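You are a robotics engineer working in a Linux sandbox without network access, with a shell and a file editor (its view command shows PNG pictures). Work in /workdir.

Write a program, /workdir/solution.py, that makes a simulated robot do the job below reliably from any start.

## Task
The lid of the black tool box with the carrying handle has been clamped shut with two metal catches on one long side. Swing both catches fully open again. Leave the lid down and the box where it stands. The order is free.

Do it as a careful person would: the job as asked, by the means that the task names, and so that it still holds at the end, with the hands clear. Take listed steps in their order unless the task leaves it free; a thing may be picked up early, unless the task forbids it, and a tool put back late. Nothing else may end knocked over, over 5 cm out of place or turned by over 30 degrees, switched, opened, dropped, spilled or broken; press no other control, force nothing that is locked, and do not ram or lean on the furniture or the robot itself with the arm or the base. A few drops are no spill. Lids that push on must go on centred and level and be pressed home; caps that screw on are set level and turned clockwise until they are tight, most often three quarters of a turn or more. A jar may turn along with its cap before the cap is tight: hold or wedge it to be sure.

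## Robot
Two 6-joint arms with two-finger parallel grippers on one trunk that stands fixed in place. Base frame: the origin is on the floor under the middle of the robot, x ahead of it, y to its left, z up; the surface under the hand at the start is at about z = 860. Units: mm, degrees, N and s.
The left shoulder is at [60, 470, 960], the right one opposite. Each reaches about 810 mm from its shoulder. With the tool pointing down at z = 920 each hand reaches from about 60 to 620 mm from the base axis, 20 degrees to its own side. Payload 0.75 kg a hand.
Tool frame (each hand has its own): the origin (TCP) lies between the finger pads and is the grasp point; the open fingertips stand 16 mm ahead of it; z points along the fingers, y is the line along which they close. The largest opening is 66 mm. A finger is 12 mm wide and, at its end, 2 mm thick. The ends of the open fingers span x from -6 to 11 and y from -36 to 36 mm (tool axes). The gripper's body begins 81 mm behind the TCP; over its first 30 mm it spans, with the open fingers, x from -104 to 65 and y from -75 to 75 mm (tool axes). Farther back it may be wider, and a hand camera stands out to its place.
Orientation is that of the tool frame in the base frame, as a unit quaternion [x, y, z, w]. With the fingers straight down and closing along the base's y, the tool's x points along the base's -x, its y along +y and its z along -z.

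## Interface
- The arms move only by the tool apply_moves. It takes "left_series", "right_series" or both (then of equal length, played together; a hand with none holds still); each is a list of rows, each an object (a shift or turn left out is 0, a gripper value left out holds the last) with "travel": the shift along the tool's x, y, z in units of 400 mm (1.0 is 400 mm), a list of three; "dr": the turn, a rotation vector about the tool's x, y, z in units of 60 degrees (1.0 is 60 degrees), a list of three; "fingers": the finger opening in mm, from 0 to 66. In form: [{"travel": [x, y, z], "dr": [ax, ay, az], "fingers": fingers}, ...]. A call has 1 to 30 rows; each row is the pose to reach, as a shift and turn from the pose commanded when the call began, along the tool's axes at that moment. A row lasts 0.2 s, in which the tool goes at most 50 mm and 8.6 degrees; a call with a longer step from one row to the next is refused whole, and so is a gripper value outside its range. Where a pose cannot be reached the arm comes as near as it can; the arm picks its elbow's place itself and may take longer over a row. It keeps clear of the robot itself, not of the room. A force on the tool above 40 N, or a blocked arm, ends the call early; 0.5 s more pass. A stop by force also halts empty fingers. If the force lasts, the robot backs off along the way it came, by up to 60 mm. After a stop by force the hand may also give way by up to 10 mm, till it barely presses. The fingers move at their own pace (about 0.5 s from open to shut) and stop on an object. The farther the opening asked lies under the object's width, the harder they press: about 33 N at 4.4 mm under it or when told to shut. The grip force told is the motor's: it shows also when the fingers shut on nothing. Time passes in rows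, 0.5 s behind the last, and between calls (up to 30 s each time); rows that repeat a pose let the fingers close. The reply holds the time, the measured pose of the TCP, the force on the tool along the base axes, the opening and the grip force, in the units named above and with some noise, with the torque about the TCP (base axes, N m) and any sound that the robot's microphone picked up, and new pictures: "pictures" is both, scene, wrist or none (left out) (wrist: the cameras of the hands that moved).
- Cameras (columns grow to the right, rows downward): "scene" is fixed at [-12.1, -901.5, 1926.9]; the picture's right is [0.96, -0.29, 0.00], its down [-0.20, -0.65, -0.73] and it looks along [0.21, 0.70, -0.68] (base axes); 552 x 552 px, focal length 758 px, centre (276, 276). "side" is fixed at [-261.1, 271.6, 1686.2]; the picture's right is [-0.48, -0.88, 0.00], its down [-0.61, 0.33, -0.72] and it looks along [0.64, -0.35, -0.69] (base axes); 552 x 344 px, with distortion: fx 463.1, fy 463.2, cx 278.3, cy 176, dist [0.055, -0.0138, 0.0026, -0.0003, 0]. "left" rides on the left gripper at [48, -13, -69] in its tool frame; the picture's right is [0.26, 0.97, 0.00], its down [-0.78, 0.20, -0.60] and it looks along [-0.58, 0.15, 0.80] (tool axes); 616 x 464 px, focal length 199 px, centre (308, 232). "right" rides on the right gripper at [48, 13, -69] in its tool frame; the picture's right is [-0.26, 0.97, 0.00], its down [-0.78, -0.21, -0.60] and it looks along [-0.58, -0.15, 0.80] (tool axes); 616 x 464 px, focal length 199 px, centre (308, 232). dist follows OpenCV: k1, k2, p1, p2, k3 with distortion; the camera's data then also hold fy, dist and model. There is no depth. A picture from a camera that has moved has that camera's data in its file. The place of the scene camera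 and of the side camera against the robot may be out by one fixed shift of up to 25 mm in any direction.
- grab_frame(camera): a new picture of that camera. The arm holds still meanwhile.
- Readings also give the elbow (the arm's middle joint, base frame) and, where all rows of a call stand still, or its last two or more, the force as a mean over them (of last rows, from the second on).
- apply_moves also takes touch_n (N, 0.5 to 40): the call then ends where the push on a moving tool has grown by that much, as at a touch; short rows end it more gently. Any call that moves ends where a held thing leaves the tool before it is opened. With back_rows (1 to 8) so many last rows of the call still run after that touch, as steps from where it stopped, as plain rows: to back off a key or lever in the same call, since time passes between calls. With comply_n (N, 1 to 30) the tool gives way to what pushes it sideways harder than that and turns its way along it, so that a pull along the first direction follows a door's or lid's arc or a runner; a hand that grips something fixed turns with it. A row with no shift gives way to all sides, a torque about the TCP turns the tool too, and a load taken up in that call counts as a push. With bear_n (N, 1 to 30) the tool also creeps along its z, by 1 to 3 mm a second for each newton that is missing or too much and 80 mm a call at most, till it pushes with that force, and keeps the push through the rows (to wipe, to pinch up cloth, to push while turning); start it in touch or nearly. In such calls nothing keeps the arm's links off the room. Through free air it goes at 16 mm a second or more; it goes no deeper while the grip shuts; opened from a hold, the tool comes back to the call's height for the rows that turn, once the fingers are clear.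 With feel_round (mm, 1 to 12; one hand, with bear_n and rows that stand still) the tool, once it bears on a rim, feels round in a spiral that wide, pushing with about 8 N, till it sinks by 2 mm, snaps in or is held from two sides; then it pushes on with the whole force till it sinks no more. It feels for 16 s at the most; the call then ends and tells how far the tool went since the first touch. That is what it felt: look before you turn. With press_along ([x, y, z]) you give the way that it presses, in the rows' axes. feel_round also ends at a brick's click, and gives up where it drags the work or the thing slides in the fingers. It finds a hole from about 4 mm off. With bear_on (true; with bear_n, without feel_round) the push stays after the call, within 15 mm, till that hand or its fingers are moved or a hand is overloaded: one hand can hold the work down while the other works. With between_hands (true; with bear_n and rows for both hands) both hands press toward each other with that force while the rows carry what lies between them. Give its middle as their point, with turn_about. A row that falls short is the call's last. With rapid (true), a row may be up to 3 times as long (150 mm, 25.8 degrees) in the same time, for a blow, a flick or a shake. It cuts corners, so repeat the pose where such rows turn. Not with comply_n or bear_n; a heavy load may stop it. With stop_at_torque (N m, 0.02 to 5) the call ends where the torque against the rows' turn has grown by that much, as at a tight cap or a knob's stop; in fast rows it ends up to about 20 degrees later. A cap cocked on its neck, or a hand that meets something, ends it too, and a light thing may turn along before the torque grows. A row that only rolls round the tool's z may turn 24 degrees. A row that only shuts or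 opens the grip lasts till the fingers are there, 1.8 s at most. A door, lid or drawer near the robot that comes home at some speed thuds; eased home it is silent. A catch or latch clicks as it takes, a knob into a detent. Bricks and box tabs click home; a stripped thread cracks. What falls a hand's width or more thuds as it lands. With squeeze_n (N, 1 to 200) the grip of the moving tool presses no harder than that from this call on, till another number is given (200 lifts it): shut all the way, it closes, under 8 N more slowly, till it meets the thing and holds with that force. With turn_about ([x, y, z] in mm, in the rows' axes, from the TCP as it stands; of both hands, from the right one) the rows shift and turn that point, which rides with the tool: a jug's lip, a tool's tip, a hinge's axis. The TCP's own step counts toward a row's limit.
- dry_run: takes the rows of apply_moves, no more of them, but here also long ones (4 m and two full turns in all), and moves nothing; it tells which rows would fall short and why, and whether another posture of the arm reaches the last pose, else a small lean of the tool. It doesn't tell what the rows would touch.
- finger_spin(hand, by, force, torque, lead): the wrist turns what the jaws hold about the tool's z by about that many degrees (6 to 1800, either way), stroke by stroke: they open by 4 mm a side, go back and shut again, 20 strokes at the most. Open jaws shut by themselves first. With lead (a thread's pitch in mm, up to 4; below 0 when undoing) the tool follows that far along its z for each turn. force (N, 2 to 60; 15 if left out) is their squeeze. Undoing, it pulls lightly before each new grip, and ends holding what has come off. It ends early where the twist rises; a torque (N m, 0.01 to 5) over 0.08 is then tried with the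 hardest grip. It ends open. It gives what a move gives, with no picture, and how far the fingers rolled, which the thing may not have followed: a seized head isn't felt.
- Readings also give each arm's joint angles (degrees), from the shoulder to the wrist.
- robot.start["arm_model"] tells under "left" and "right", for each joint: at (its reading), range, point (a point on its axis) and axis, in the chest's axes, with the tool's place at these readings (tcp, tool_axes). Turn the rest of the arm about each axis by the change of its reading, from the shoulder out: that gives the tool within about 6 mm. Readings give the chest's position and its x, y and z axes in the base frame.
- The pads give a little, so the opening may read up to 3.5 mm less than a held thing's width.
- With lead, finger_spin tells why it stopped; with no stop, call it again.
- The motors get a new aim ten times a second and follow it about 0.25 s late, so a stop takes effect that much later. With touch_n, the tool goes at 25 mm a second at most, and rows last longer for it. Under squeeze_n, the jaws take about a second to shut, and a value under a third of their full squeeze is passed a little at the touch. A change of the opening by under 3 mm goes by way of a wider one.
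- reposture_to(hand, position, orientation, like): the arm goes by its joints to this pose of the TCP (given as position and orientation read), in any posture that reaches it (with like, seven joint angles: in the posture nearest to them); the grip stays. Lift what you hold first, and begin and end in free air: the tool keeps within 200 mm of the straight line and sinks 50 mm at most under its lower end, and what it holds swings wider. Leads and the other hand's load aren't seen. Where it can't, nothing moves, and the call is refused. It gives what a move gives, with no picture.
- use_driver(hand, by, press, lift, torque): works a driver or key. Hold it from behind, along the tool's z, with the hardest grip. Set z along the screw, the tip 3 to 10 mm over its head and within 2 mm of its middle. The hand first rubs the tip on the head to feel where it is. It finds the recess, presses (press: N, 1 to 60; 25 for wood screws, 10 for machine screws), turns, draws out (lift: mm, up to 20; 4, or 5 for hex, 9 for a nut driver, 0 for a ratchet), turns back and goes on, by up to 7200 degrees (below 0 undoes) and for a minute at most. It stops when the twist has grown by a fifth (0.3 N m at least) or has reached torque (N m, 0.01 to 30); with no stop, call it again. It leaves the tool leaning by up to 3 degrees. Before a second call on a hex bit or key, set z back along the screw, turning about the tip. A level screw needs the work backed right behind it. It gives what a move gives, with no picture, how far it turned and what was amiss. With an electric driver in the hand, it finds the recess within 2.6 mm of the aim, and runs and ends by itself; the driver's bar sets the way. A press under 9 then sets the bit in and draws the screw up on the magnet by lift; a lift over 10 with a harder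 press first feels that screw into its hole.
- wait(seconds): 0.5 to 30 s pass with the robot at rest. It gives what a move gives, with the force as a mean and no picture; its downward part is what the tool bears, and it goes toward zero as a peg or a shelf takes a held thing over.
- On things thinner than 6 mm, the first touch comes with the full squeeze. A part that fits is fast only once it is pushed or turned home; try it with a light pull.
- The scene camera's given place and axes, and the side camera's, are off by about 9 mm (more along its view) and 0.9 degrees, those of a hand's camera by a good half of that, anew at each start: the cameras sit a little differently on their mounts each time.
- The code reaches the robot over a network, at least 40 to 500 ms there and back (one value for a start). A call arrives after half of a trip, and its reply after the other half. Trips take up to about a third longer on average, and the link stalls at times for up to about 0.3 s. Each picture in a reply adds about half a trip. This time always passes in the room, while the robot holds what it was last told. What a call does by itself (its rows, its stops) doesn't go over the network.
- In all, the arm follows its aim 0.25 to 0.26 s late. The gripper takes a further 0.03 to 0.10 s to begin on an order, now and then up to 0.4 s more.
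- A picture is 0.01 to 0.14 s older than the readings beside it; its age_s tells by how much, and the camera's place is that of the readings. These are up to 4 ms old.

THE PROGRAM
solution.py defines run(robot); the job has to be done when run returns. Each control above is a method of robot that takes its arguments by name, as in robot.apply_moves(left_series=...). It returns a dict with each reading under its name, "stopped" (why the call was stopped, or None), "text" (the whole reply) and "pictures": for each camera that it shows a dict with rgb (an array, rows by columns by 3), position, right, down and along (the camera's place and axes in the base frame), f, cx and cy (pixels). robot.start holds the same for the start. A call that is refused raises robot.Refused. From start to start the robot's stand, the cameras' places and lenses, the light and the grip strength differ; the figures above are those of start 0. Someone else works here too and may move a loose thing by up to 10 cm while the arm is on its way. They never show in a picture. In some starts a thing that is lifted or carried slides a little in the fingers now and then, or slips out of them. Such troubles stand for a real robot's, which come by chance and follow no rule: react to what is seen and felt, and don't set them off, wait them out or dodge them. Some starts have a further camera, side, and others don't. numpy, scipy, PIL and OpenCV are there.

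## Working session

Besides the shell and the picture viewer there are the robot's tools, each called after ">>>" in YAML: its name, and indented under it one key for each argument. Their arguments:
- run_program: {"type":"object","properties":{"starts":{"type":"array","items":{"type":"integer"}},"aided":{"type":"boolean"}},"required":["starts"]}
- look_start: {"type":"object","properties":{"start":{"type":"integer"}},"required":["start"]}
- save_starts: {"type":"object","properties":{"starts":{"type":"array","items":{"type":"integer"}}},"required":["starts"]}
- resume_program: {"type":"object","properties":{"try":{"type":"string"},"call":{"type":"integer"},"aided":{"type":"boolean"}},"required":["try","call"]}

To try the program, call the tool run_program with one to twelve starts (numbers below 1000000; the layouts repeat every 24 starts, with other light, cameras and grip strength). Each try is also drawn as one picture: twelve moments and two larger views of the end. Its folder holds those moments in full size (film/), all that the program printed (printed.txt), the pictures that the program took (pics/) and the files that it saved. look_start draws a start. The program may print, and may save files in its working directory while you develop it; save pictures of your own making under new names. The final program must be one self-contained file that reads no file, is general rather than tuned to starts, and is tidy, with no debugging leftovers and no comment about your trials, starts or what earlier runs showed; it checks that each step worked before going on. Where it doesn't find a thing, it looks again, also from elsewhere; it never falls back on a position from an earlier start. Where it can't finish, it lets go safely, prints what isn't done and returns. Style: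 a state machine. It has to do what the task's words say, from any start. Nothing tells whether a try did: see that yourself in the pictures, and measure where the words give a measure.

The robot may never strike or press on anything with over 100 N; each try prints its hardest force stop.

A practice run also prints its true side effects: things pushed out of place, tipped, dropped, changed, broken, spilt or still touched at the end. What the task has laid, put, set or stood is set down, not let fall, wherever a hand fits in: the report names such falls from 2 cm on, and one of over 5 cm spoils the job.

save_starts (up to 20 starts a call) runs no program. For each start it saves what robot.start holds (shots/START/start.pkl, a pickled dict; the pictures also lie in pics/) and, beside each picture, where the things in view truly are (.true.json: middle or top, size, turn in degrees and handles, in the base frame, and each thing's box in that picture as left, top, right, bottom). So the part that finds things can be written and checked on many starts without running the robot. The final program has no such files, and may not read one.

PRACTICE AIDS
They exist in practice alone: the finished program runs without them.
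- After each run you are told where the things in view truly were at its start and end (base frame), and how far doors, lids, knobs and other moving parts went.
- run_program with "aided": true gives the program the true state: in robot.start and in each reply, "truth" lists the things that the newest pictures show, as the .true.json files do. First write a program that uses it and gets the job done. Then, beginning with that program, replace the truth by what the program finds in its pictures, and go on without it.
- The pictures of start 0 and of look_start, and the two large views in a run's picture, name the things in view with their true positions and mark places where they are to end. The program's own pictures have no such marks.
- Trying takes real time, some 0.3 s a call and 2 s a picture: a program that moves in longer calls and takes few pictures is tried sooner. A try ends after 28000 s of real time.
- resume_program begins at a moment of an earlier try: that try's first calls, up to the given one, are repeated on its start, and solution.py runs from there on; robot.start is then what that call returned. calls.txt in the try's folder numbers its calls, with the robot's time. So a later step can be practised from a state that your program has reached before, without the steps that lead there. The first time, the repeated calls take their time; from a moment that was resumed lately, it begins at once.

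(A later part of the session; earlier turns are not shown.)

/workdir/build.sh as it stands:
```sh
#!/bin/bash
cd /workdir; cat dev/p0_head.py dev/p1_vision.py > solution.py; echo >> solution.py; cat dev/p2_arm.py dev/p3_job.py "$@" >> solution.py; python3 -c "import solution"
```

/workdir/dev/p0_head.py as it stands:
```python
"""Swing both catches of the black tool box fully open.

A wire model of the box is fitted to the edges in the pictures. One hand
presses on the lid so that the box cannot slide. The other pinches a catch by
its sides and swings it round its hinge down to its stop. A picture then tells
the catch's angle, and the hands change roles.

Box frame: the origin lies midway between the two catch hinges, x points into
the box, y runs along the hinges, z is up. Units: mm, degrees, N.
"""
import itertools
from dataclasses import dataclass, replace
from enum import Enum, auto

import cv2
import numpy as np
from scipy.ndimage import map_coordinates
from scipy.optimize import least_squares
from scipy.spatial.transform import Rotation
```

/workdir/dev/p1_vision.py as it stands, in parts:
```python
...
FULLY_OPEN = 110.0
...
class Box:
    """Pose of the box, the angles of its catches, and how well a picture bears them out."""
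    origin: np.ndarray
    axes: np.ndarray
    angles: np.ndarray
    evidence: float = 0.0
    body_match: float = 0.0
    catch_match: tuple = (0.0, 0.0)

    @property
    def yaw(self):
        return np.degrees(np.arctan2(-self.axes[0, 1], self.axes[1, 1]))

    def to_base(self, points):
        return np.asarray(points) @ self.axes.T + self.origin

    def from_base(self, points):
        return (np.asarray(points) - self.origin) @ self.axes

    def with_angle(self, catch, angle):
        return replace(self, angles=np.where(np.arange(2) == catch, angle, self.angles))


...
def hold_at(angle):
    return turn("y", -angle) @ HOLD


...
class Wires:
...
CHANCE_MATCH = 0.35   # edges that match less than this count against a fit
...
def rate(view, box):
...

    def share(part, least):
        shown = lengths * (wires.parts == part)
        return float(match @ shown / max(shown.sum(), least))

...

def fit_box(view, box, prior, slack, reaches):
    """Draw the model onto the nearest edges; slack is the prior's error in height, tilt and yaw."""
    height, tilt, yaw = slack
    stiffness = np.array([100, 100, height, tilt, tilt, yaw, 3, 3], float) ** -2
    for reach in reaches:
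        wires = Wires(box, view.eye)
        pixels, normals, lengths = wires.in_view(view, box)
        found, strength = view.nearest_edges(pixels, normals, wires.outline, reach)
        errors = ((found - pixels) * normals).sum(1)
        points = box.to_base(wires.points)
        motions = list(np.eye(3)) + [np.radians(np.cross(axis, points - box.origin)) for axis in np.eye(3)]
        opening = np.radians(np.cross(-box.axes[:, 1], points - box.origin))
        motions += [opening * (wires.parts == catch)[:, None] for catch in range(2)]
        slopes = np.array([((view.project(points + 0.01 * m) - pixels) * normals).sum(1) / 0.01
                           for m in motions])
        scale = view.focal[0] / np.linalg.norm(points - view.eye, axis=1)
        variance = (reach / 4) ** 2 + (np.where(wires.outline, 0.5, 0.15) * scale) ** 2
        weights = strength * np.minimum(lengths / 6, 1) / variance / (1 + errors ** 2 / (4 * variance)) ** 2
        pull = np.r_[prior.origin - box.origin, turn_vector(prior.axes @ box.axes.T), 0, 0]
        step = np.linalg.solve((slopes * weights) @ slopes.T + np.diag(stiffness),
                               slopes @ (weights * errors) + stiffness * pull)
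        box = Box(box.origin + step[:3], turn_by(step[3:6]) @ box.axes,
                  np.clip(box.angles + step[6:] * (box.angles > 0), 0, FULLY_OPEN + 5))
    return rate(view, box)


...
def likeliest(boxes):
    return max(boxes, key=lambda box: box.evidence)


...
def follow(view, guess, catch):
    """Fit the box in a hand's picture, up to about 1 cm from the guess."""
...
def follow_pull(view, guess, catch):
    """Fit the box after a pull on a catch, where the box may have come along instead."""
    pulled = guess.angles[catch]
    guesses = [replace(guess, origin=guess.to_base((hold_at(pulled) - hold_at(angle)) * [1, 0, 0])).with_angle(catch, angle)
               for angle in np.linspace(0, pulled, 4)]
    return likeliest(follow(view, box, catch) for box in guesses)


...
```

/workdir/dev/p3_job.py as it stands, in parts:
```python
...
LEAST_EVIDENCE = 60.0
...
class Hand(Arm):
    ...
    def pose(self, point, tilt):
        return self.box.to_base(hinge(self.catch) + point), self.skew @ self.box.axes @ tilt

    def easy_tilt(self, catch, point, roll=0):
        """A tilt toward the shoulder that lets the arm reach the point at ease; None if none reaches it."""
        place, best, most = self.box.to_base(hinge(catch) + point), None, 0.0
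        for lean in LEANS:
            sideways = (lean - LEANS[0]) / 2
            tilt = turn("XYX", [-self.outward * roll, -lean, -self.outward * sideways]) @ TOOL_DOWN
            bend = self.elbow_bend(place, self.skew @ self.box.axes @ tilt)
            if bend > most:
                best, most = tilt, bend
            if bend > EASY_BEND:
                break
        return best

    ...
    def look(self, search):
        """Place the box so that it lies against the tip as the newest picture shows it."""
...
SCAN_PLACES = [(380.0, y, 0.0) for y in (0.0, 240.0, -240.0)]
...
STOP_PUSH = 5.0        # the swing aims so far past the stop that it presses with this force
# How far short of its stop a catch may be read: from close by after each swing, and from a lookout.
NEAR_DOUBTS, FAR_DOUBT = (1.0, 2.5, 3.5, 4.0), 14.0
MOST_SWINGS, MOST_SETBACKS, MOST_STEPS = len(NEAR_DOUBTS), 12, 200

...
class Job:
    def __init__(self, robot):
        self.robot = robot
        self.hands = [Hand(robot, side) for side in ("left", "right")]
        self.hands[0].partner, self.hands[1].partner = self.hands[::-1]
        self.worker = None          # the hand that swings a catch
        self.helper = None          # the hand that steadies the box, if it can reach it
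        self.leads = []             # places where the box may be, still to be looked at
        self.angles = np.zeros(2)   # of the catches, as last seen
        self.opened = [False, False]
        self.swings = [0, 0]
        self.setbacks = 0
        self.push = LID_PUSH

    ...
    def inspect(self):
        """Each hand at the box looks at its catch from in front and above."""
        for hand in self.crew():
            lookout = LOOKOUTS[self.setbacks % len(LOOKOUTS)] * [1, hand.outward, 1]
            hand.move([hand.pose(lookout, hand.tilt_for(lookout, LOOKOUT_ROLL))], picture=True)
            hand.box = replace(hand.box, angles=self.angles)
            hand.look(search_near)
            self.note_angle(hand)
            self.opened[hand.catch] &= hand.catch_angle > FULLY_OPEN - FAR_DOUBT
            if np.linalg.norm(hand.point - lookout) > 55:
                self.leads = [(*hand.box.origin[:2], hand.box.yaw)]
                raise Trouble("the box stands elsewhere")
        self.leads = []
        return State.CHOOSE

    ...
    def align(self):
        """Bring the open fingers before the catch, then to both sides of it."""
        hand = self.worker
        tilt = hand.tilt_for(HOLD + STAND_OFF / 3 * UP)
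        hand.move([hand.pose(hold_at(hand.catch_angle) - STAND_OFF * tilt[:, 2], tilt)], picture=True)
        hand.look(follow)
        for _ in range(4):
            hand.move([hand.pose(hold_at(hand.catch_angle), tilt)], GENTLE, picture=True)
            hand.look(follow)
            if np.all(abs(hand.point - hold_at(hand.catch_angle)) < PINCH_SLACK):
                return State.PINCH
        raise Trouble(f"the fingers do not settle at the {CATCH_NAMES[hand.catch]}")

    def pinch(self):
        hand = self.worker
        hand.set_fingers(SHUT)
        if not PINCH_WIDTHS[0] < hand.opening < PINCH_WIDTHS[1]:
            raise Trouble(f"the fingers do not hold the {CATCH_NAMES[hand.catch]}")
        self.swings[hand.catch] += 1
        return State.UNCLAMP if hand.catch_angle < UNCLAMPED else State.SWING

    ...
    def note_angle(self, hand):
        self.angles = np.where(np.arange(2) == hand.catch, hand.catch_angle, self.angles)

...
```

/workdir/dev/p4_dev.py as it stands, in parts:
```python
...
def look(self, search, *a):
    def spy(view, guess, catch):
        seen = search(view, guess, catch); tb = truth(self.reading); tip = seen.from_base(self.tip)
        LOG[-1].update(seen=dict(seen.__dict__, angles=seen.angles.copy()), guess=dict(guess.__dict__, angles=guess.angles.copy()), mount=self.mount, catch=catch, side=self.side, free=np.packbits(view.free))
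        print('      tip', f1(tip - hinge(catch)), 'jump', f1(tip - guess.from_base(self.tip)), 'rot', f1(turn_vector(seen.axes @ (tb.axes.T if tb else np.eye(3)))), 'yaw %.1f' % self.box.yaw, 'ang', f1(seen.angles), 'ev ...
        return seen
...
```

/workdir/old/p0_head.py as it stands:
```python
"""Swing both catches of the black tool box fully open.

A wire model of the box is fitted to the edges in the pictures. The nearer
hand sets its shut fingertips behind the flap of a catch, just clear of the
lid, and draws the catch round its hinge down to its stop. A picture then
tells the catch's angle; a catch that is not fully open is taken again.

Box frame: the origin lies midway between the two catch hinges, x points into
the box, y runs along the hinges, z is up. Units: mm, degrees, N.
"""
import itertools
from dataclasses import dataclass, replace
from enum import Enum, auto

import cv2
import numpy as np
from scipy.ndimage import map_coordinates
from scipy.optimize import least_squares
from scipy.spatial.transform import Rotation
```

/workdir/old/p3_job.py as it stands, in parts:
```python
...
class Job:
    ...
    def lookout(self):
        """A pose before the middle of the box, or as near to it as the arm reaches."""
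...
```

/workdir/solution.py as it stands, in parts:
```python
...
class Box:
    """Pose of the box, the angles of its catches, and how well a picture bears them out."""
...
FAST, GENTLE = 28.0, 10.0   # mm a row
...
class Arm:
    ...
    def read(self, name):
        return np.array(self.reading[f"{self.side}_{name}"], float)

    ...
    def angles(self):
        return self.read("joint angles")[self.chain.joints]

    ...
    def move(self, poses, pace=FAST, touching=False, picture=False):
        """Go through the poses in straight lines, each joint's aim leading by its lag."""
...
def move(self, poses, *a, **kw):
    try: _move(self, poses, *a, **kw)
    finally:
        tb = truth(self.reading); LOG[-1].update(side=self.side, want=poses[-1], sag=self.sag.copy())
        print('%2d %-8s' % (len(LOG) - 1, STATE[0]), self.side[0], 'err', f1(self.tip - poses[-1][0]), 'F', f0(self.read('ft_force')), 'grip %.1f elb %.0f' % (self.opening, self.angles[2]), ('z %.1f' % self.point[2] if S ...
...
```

View /workdir/v/z.jpg

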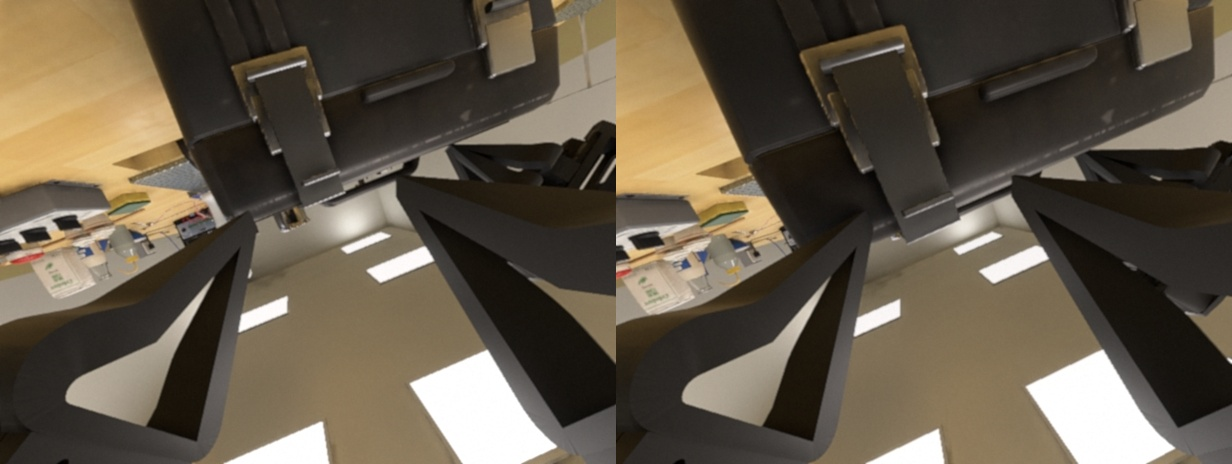

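```bash
cd /workdir && cp old/p3_job_v3.py dev/p3_job.py && python3 - <<'E'
p='dev/p3_job.py'; s=open(p).read()
s=s.replace('''        """A tilt toward the shoulder that lets the arm reach the point at ease; None if none reaches it."""
''','''        """A tilt toward the shoulder that lets the arm reach the point at ease; None if none reaches it.

        The line along which the fingers close stays parallel to the box's wall.
        """
''')
s=s.replace("# How far short of its stop a catch may be read: from close by after each swing, and from a lookout.\nNEAR_DOUBTS, FAR_DOUBT = (1.0, 2.5, 3.5, 4.0), 14.0\n",
"""AT_STOP = 109.0        # a catch read beyond this angle from close by is fully open,
NEAR_STOP = 106.0      # and so is one read beyond this both before and after a swing
STILL_OPEN = 96.0      # the least angle read of an open catch from a lookout
""")
s=s.replace("MOST_SWINGS, MOST_SETBACKS, MOST_STEPS = len(NEAR_DOUBTS), 12, 200","MOST_ATTEMPTS, MOST_SETBACKS, MOST_STEPS = 5, 12, 200")
s=s.replace("hand.catch_angle > FULLY_OPEN - FAR_DOUBT","hand.catch_angle > STILL_OPEN")
s=s.replace('''        self.note_angle(hand)
        self.opened[hand.catch] = hand.catch_angle > FULLY_OPEN - NEAR_DOUBTS[self.swings[hand.catch] - 1]
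''','''        before, after = self.angles[hand.catch], hand.catch_angle
        self.opened[hand.catch] = after > AT_STOP or min(before, after) > NEAR_STOP
        self.note_angle(hand)
''')
s=s.replace("        self.swings[hand.catch] += 1\n","")
s=s.replace('''        hand.look(follow)
        for _ in range(4):''','''        hand.look(follow)
        self.attempts[hand.catch] += 1
        for _ in range(4):''')
s=s.replace("self.swings","self.attempts").replace("MOST_SWINGS","MOST_ATTEMPTS")
open(p,'w').write(s)

p='dev/p1_vision.py'; s=open(p).read()
s=s.replace("    body_match: float = 0.0\n","")
old=s[s.index("    def share(part, least):"):s.index("def fit_box")]
s=s.replace("\n"+old,'''    shown = [lengths * (wires.parts == catch) for catch in range(2)]
    return replace(box, evidence=float((match - CHANCE_MATCH) @ lengths),
                   catch_match=tuple(match @ part / max(part.sum(), 60) for part in shown))


''')
s=s.replace('''    pulled = guess.angles[catch]
    guesses = [replace(guess, origin=guess.to_base((hold_at(pulled) - hold_at(angle)) * [1, 0, 0])).with_angle(catch, angle)
               for angle in np.linspace(0, pulled, 4)]
    return likeliest(follow(view, box, catch) for box in guesses)
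''','''    pulled, fits = guess.angles[catch], []
    for angle in np.linspace(0, pulled, 4):
        dragged = replace(guess, origin=guess.to_base((hold_at(pulled) - hold_at(angle)) * [1, 0, 0]))
        fits.append(follow(view, dragged.with_angle(catch, angle), catch))
    return likeliest(fits)
''')
open(p,'w').write(s)
p='dev/p4_dev.py'; s=open(p).read(); s=s.replace("seen.body_match","0"); open(p,'w').write(s)
E
./build.sh; awk 'length>115{print FILENAME": "FNR": "length}' solution.py; python3 -m pyflakes solution.py 2>&1 | head; python3 - <<'E'
import re
s=open('/workdir/solution.py').read()
names=set(re.findall(r'\b[A-Z][A-Z_]{2,}\b',s))|set(re.findall(r'def (\w+)',s))
print([n for n in names if len(re.findall(r'\b'+n+r'\b',s))<2])
E
sed -n '/^def rate/,/^def fit_box/p' solution.py; sed -n '/steering by sight/,$p' solution.py
```

```text
solution.py: 255: 116
solution.py: 675: 116
solution.py: 786: 116
solution.py: 837: 116
python3.13: No module named pyflakes
['MORPH_ELLIPSE']
def rate(view, box):
    """The box with the measures of how well the picture bears it out."""
    wires = Wires(box, view.eye)
    pixels, normals, lengths = wires.in_view(view, box)
    match = view.match(pixels, normals, wires.outline)
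    shown = [lengths * (wires.parts == catch) for catch in range(2)]
    return replace(box, evidence=float((match - CHANCE_MATCH) @ lengths),
                   catch_match=tuple(match @ part / max(part.sum(), 60) for part in shown))


def fit_box(view, box, prior, slack, reaches):
# --------------------------------------------------------- steering by sight
LEAST_EVIDENCE = 60.0
LEAST_LEAN = 25
EASY_BEND = 55.0   # with a straighter elbow, friction alone comes near the force limit
WRIST_ERROR = 7.0  # how far a hand may be turned against its reading


class Hand(Arm):
    """An arm that steers by the box as it sees it. Points are given from the hinge of its catch."""

    def __init__(self, robot, side):
        super().__init__(robot, side)
        self.catch = None       # the catch at which it works; None while it waits aside
        self.box = None         # level pose of the box, in terms of this arm's readings
        self.skew = np.eye(3)   # how the error of the readings turns what the camera sees

    @property
    def point(self):
        return self.box.from_base(self.tip) - hinge(self.catch)

    @property
    def tilt(self):
        """The tool's axes in the box frame."""
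        return (self.skew @ self.box.axes).T @ self.axes

    @property
    def catch_angle(self):
        return self.box.angles[self.catch]

    def pose(self, point, tilt):
        return self.box.to_base(hinge(self.catch) + point), self.skew @ self.box.axes @ tilt

    def easy_tilt(self, catch, point, roll=0):
        """A tilt toward the shoulder that lets the arm reach the point at ease; None if none reaches it.

        The line along which the fingers close stays parallel to the box's wall.
        """
        place, best, most = self.box.to_base(hinge(catch) + point), None, 0.0
        for more in range(0, 33, 2):
            tilt = turn("x", -self.outward * (roll + 0.6 * more)) @ turn("y", -LEAST_LEAN - more) @ TOOL_DOWN
            bend = self.elbow_bend(place, self.skew @ self.box.axes @ tilt)
            if bend > most:
                best, most = tilt, bend
            if bend > EASY_BEND:
                break
        return best

    def tilt_for(self, point, roll=0):
        tilt = self.easy_tilt(self.catch, point, roll)
        if tilt is None:
            raise Trouble(f"the box is out of the {self.side} hand's reach")
        return tilt

    def look(self, search):
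        """Place the box so that it lies against the tip as the newest picture shows it."""
        guess = Box(self.tip + self.skew @ (self.box.origin - self.tip), self.skew @ self.box.axes, self.box.angles)
        seen = search(self.view(), guess, self.catch)
        if seen.evidence < 2 * LEAST_EVIDENCE or seen.catch_match[self.catch] < FAIR_MATCH:
            raise Trouble(f"the {CATCH_NAMES[self.catch]} is not where it was expected")
        axes = self.box.axes if abs(seen.yaw - self.box.yaw) < WRIST_ERROR else turn("z", seen.yaw)
        self.skew = seen.axes @ axes.T
        self.box = Box(self.tip - axes @ seen.from_base(self.tip), axes, seen.angles)

    def turn_catch(self, angle, picture=False):
        """Carry the pinched catch round its hinge to this angle."""
        by = angle - self.catch_angle
        self.box = self.box.with_angle(self.catch, min(angle, FULLY_OPEN))
        arc = [turn("y", -part) @ self.point for part in np.linspace(0, by, int(abs(by) / 5) + 2)[1:]]
        self.move([self.pose(point, self.tilt) for point in arc], GENTLE, touching=True, picture=picture)

    def rest(self, place, picture=False):
        self.move([(place * [1, self.outward, 1] + [0, self.shoulder[1], 0], TOOL_DOWN)], picture=picture)
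        self.catch = None


# ------------------------------------------------------------------- the job
# Places of a waiting tip: x, y outward from its shoulder, z. The later ones give other views.
RESTS = np.array([[290.0, 0.0, 1150.0], [330.0, 50.0, 1180.0], [250.0, -40.0, 1160.0], [230.0, 110.0, 1170.0]])
# Places of the tip for looking at a catch, from its hinge; y is toward the arm's own side.
LOOKOUTS = np.array([[-110.0, 25.0, 160.0], [-95.0, 60.0, 185.0], [-130.0, 40.0, 145.0]])
# The hands scan the table round these places if the fixed cameras do not lead to the box.
SCAN_PLACES = [(380.0, y, 0.0) for y in (0.0, 240.0, -240.0)]
ON_LID = np.array([50.0, -8.0, 85.0])   # the tip of the helping hand, behind its catch
LOOKOUT_ROLL, HELPER_ROLL = 5, 28       # outward, away from the other hand
LID_DOUBT = 22.0       # how far the lid may be felt from where it was seen
AT_REST = 3.0          # fingertips that sink less than this under a push lie on the lid
LID_PUSH = 10.0
PUSH_FACTOR = 1.3      # the push grows by this if the box slid, and shrinks by it if the helper was stopped
STAND_OFF = 45.0       # how far a hand waits from what it is to touch
PINCH_SLACK = np.array([3.0, 4.0, 5.0])
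PINCH_WIDTHS = 17.0, 40.0
FIRST_PULL = 18.0      # the swing pauses at this angle for a look
UNCLAMPED = 7.0        # from this angle on, a catch turns freely
STOP_PUSH = 5.0        # the swing aims so far past the stop that it presses with this force
AT_STOP = 109.0        # a catch read beyond this angle from close by is fully open,
NEAR_STOP = 106.0      # and so is one read beyond this both before and after a swing
STILL_OPEN = 96.0      # the least angle read of an open catch from a lookout
MOST_ATTEMPTS, MOST_SETBACKS, MOST_STEPS = 5, 12, 200


class State(Enum):
    PARK = auto()
    FIND = auto()
    CHOOSE = auto()
    INSPECT = auto()
    STEADY = auto()
    ALIGN = auto()
    PINCH = auto()
    UNCLAMP = auto()
    SWING = auto()
    CHECK = auto()
    RECOVER = auto()
    FINISH = auto()
    END = auto()


class Job:
    def __init__(self, robot):
        self.robot = robot
        self.hands = [Hand(robot, side) for side in ("left", "right")]
        self.hands[0].partner, self.hands[1].partner = self.hands[::-1]
        self.worker = None          # the hand that swings a catch
        self.helper = None          # the hand that steadies the box, if it can reach it
        self.leads = []             # places where the box may be, still to be looked at
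        self.angles = np.zeros(2)   # of the catches, as last seen
        self.opened = [False, False]
        self.attempts = [0, 0]
        self.setbacks = 0
        self.push = LID_PUSH

    def run(self):
        steps = {State.PARK: self.park, State.FIND: self.find, State.CHOOSE: self.choose,
                 State.INSPECT: self.inspect, State.STEADY: self.steady, State.ALIGN: self.align,
                 State.PINCH: self.pinch, State.UNCLAMP: self.unclamp, State.SWING: self.swing,
                 State.CHECK: self.check, State.RECOVER: self.recover, State.FINISH: self.finish}
        state, taken = State.PARK, 0
        while state is not State.END:
            taken += 1
            if taken > MOST_STEPS or self.setbacks >= MOST_SETBACKS:
                state = State.FINISH
            try:
                state = steps[state]()
            except Trouble as trouble:
                print(f"{state.name}: {trouble}")
                self.setbacks += 1
                state = State.RECOVER

    # ---------------------------------------------------------------- states
    def park(self):
        """Take both hands aside and measure how each camera sits against its fingers."""
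        for hand in self.hands:
            if hand.mount is None:
                hand.set_fingers(WIDE_OPEN)
                hand.rest(RESTS[self.setbacks % len(RESTS)], picture=True)
                hand.mount = fit_mount(hand.reading["pictures"][hand.side], *hand.given_mount, hand.opening)
            if hand.mount is None:
                raise Trouble(f"the {hand.side} camera does not show its fingers clearly")
        return State.FIND

    def find(self):
        """Take the next place where the box may be, first those that the fixed cameras show."""
        if not self.leads:
            cameras = ["scene"] + ["side"] * ("side" in self.robot.start["pictures"])
            fits = [search_table(View(self.robot.grab_frame(camera=name)["pictures"][name]), self.angles)
                    for name in cameras]
            fits.sort(key=lambda fit: -fit.evidence)
            self.leads = [(*fit.origin[:2], fit.yaw) for fit in fits if fit.evidence > LEAST_EVIDENCE] + SCAN_PLACES
        lead = self.leads.pop(0)
        for hand in self.hands:
            hand.box = standing_box(*lead, self.angles)
        return State.CHOOSE

    def choose(self):
        """Give the next catch to the hand on its side, or failing that to the other one."""
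        for catch, hand in [(0, 0), (1, 1), (0, 1), (1, 0)]:
            worker, other = self.hands[hand], self.hands[1 - hand]
            if (not self.opened[catch] and self.attempts[catch] < MOST_ATTEMPTS
                    and worker.easy_tilt(catch, HOLD + STAND_OFF * UP) is not None):
                break
        else:
            return State.FINISH
        helps = hand == catch and other.easy_tilt(1 - catch, ON_LID + STAND_OFF * UP, HELPER_ROLL) is not None
        self.worker, self.helper = worker, other if helps else None
        posts = {other: 1 - catch if helps else None, worker: catch}
        if all(hand.catch == post for hand, post in posts.items()):
            return State.STEADY if helps and worker.catch_angle < UNCLAMPED else State.ALIGN
        if not helps:
            other.rest(RESTS[0])
        for hand, post in posts.items():
            hand.catch = post
        return State.INSPECT

    def inspect(self):
        """Each hand at the box looks at its catch from in front and above."""
        for hand in self.crew():
            lookout = LOOKOUTS[self.setbacks % len(LOOKOUTS)] * [1, hand.outward, 1]
            hand.move([hand.pose(lookout, hand.tilt_for(lookout, LOOKOUT_ROLL))], picture=True)
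            hand.box = replace(hand.box, angles=self.angles)
            hand.look(search_near)
            self.note_angle(hand)
            self.opened[hand.catch] &= hand.catch_angle > STILL_OPEN
            if np.linalg.norm(hand.point - lookout) > 55:
                self.leads = [(*hand.box.origin[:2], hand.box.yaw)]
                raise Trouble("the box stands elsewhere")
        self.leads = []
        return State.CHOOSE

    def steady(self):
        """Aim ever below the helper's shut fingertips, till they sink no more and so press on the lid."""
        hand = self.helper
        spot = ON_LID * [1, hand.outward, 1]
        tilt = hand.tilt_for(spot + STAND_OFF * UP, HELPER_ROLL)
        hand.set_fingers(SHUT)
        hand.move([hand.pose(spot + STAND_OFF * UP, tilt)])
        height = spot[2] + LID_DOUBT / 3
        for _ in range(5):
            try:
                hand.move([hand.pose(np.r_[spot[:2], height - self.push * hand.give], tilt)], GENTLE, touching=True)
            except Trouble:
                self.push /= PUSH_FACTOR
                raise
            sunk, height = height - hand.point[2], hand.point[2]
            if abs(height - spot[2]) > LID_DOUBT:
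                break
            if sunk < AT_REST:
                return State.ALIGN
        raise Trouble(f"the {hand.side} hand does not rest on the lid")

    def align(self):
        """Bring the open fingers before the catch, then to both sides of it."""
        hand = self.worker
        tilt = hand.tilt_for(HOLD + STAND_OFF / 3 * UP)
        hand.move([hand.pose(hold_at(hand.catch_angle) - STAND_OFF * tilt[:, 2], tilt)], picture=True)
        hand.look(follow)
        self.attempts[hand.catch] += 1
        for _ in range(4):
            hand.move([hand.pose(hold_at(hand.catch_angle), tilt)], GENTLE, picture=True)
            hand.look(follow)
            if np.all(abs(hand.point - hold_at(hand.catch_angle)) < PINCH_SLACK):
                return State.PINCH
        raise Trouble(f"the fingers do not settle at the {CATCH_NAMES[hand.catch]}")

    def pinch(self):
        hand = self.worker
        hand.set_fingers(SHUT)
        if not PINCH_WIDTHS[0] < hand.opening < PINCH_WIDTHS[1]:
            raise Trouble(f"the fingers do not hold the {CATCH_NAMES[hand.catch]}")
        return State.UNCLAMP if hand.catch_angle < UNCLAMPED else State.SWING

    def unclamp(self):
        """Pull the catch a little way off the lid. If the box came along instead, slide it back."""
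        hand = self.worker
        stood = hand.box.to_base(hinge(hand.catch))
        hand.turn_catch(FIRST_PULL, picture=True)
        hand.look(follow_pull)
        if hand.catch_angle < UNCLAMPED:
            back = (stood - hand.box.to_base(hinge(hand.catch))) * [1, 1, 0]
            hand.move([(hand.tip + back, hand.axes)], GENTLE, touching=True)
            self.push *= PUSH_FACTOR
            raise Trouble(f"the {CATCH_NAMES[hand.catch]} did not give")
        return State.SWING

    def swing(self):
        """Swing the catch down to its stop. However that ends, the next look tells how far it got."""
        hand = self.worker
        try:
            hand.turn_catch(FULLY_OPEN + np.degrees(STOP_PUSH * hand.give / HOLD[2]))
        except Trouble as trouble:
            print(f"SWING: {trouble}")
        return State.CHECK

    def check(self):
        """Let go, and read the catch's angle from close by."""
        hand = self.worker
        hand.set_fingers(WIDE_OPEN)
        hand.move([(hand.tip - STAND_OFF * hand.axes[:, 2], hand.axes)], GENTLE, picture=True)
        hand.look(follow)
        before, after = self.angles[hand.catch], hand.catch_angle
        self.opened[hand.catch] = after > AT_STOP or min(before, after) > NEAR_STOP
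        self.note_angle(hand)
        for hand in self.crew():
            self.let_go(hand)
        return State.INSPECT

    def recover(self):
        """Get clear of the box and begin again with finding it."""
        for hand in self.crew():
            self.let_go(hand)
            hand.rest(RESTS[0])
        return State.PARK

    def finish(self):
        """Take the hands aside and report."""
        for hand in self.crew():
            try:
                self.let_go(hand)
                hand.rest(RESTS[0])
            except Trouble as trouble:
                print(f"NOT DONE: the {hand.side} hand is not aside: {trouble}")
        for name, opened in zip(CATCH_NAMES, self.opened):
            print(f"The {name} is fully open." if opened else f"NOT DONE: the {name} was not seen fully open.")
        return State.END

    # --------------------------------------------------------------- helpers
    def crew(self):
        """The hands that are at the box, the worker first."""
        return [hand for hand in (self.worker, self.helper) if hand is not None and hand.catch is not None]

    def note_angle(self, hand):
        self.angles = np.where(np.arange(2) == hand.catch, hand.catch_angle, self.angles)

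    def let_go(self, hand):
        """Free the catch or the lid, and raise the open hand over the box."""
        if hand is self.worker:
            hand.set_fingers(WIDE_OPEN)
        rise = ON_LID[2] + STAND_OFF - hand.point[2]
        if rise > 10:
            hand.move([(hand.tip + rise * UP - STAND_OFF / 3 * hand.axes[:, 2], hand.axes)], 2 * GENTLE)
        hand.set_fingers(WIDE_OPEN)


def run(robot):
    Job(robot).run()
```

```bash
cd /workdir && python3 - <<'E'
p='dev/p3_job.py'; s=open(p).read()
s=s.replace('''        for _ in range(5):
            try:
                hand.move([hand.pose(np.r_[spot[:2], height - self.push * hand.give], tilt)], GENTLE, touching=True)
''','''        for _ in range(5):
            aim = np.r_[spot[:2], height - self.push * hand.give]
            try:
                hand.move([hand.pose(aim, tilt)], GENTLE, touching=True)
''')
s=s.replace('''        guess = Box(self.tip + self.skew @ (self.box.origin - self.tip), self.skew @ self.box.axes, self.box.angles)
''','''        guess = replace(self.box, origin=self.tip + self.skew @ (self.box.origin - self.tip),
                        axes=self.skew @ self.box.axes)
''')
s=s.replace('"""Aim ever below the helper\'s shut fingertips, till they sink no more and so press on the lid."""','"""Lower the helper\'s shut fingertips till they sink no more; aimed below it, they press on the lid."""')
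s=s.replace('''    def pinch(self):
''','''    def pinch(self):
        """Shut the fingers on the sides of the catch; their opening tells whether they have it."""
''')
s=s.replace('''RESTS = np.array([[290.0, 0.0, 1150.0], [330.0, 50.0, 1180.0], [250.0, -40.0, 1160.0], [230.0, 110.0, 1170.0]])''','''RESTS = np.array([[290, 0, 1150], [330, 50, 1180], [250, -40, 1160], [230, 110, 1170]], float)''')
s=s.replace('''LOOKOUTS = np.array([[-110.0, 25.0, 160.0], [-95.0, 60.0, 185.0], [-130.0, 40.0, 145.0]])''','''LOOKOUTS = np.array([[-110, 25, 160], [-95, 60, 185], [-130, 40, 145]], float)''')
s=s.replace('''            self.leads = [(*fit.origin[:2], fit.yaw) for fit in fits if fit.evidence > LEAST_EVIDENCE] + SCAN_PLACES
''','''            self.leads = [(*fit.origin[:2], fit.yaw) for fit in fits if fit.evidence > LEAST_EVIDENCE]
            self.leads += SCAN_PLACES
''')
open(p,'w').write(s)
E
./build.sh; grep -n -E 'truth|pickle|open\(|FAULT|LOG' solution.py; wc -l solution.py; cp solution.py old/solution_final1.py
```

```text
946 solution.py
```

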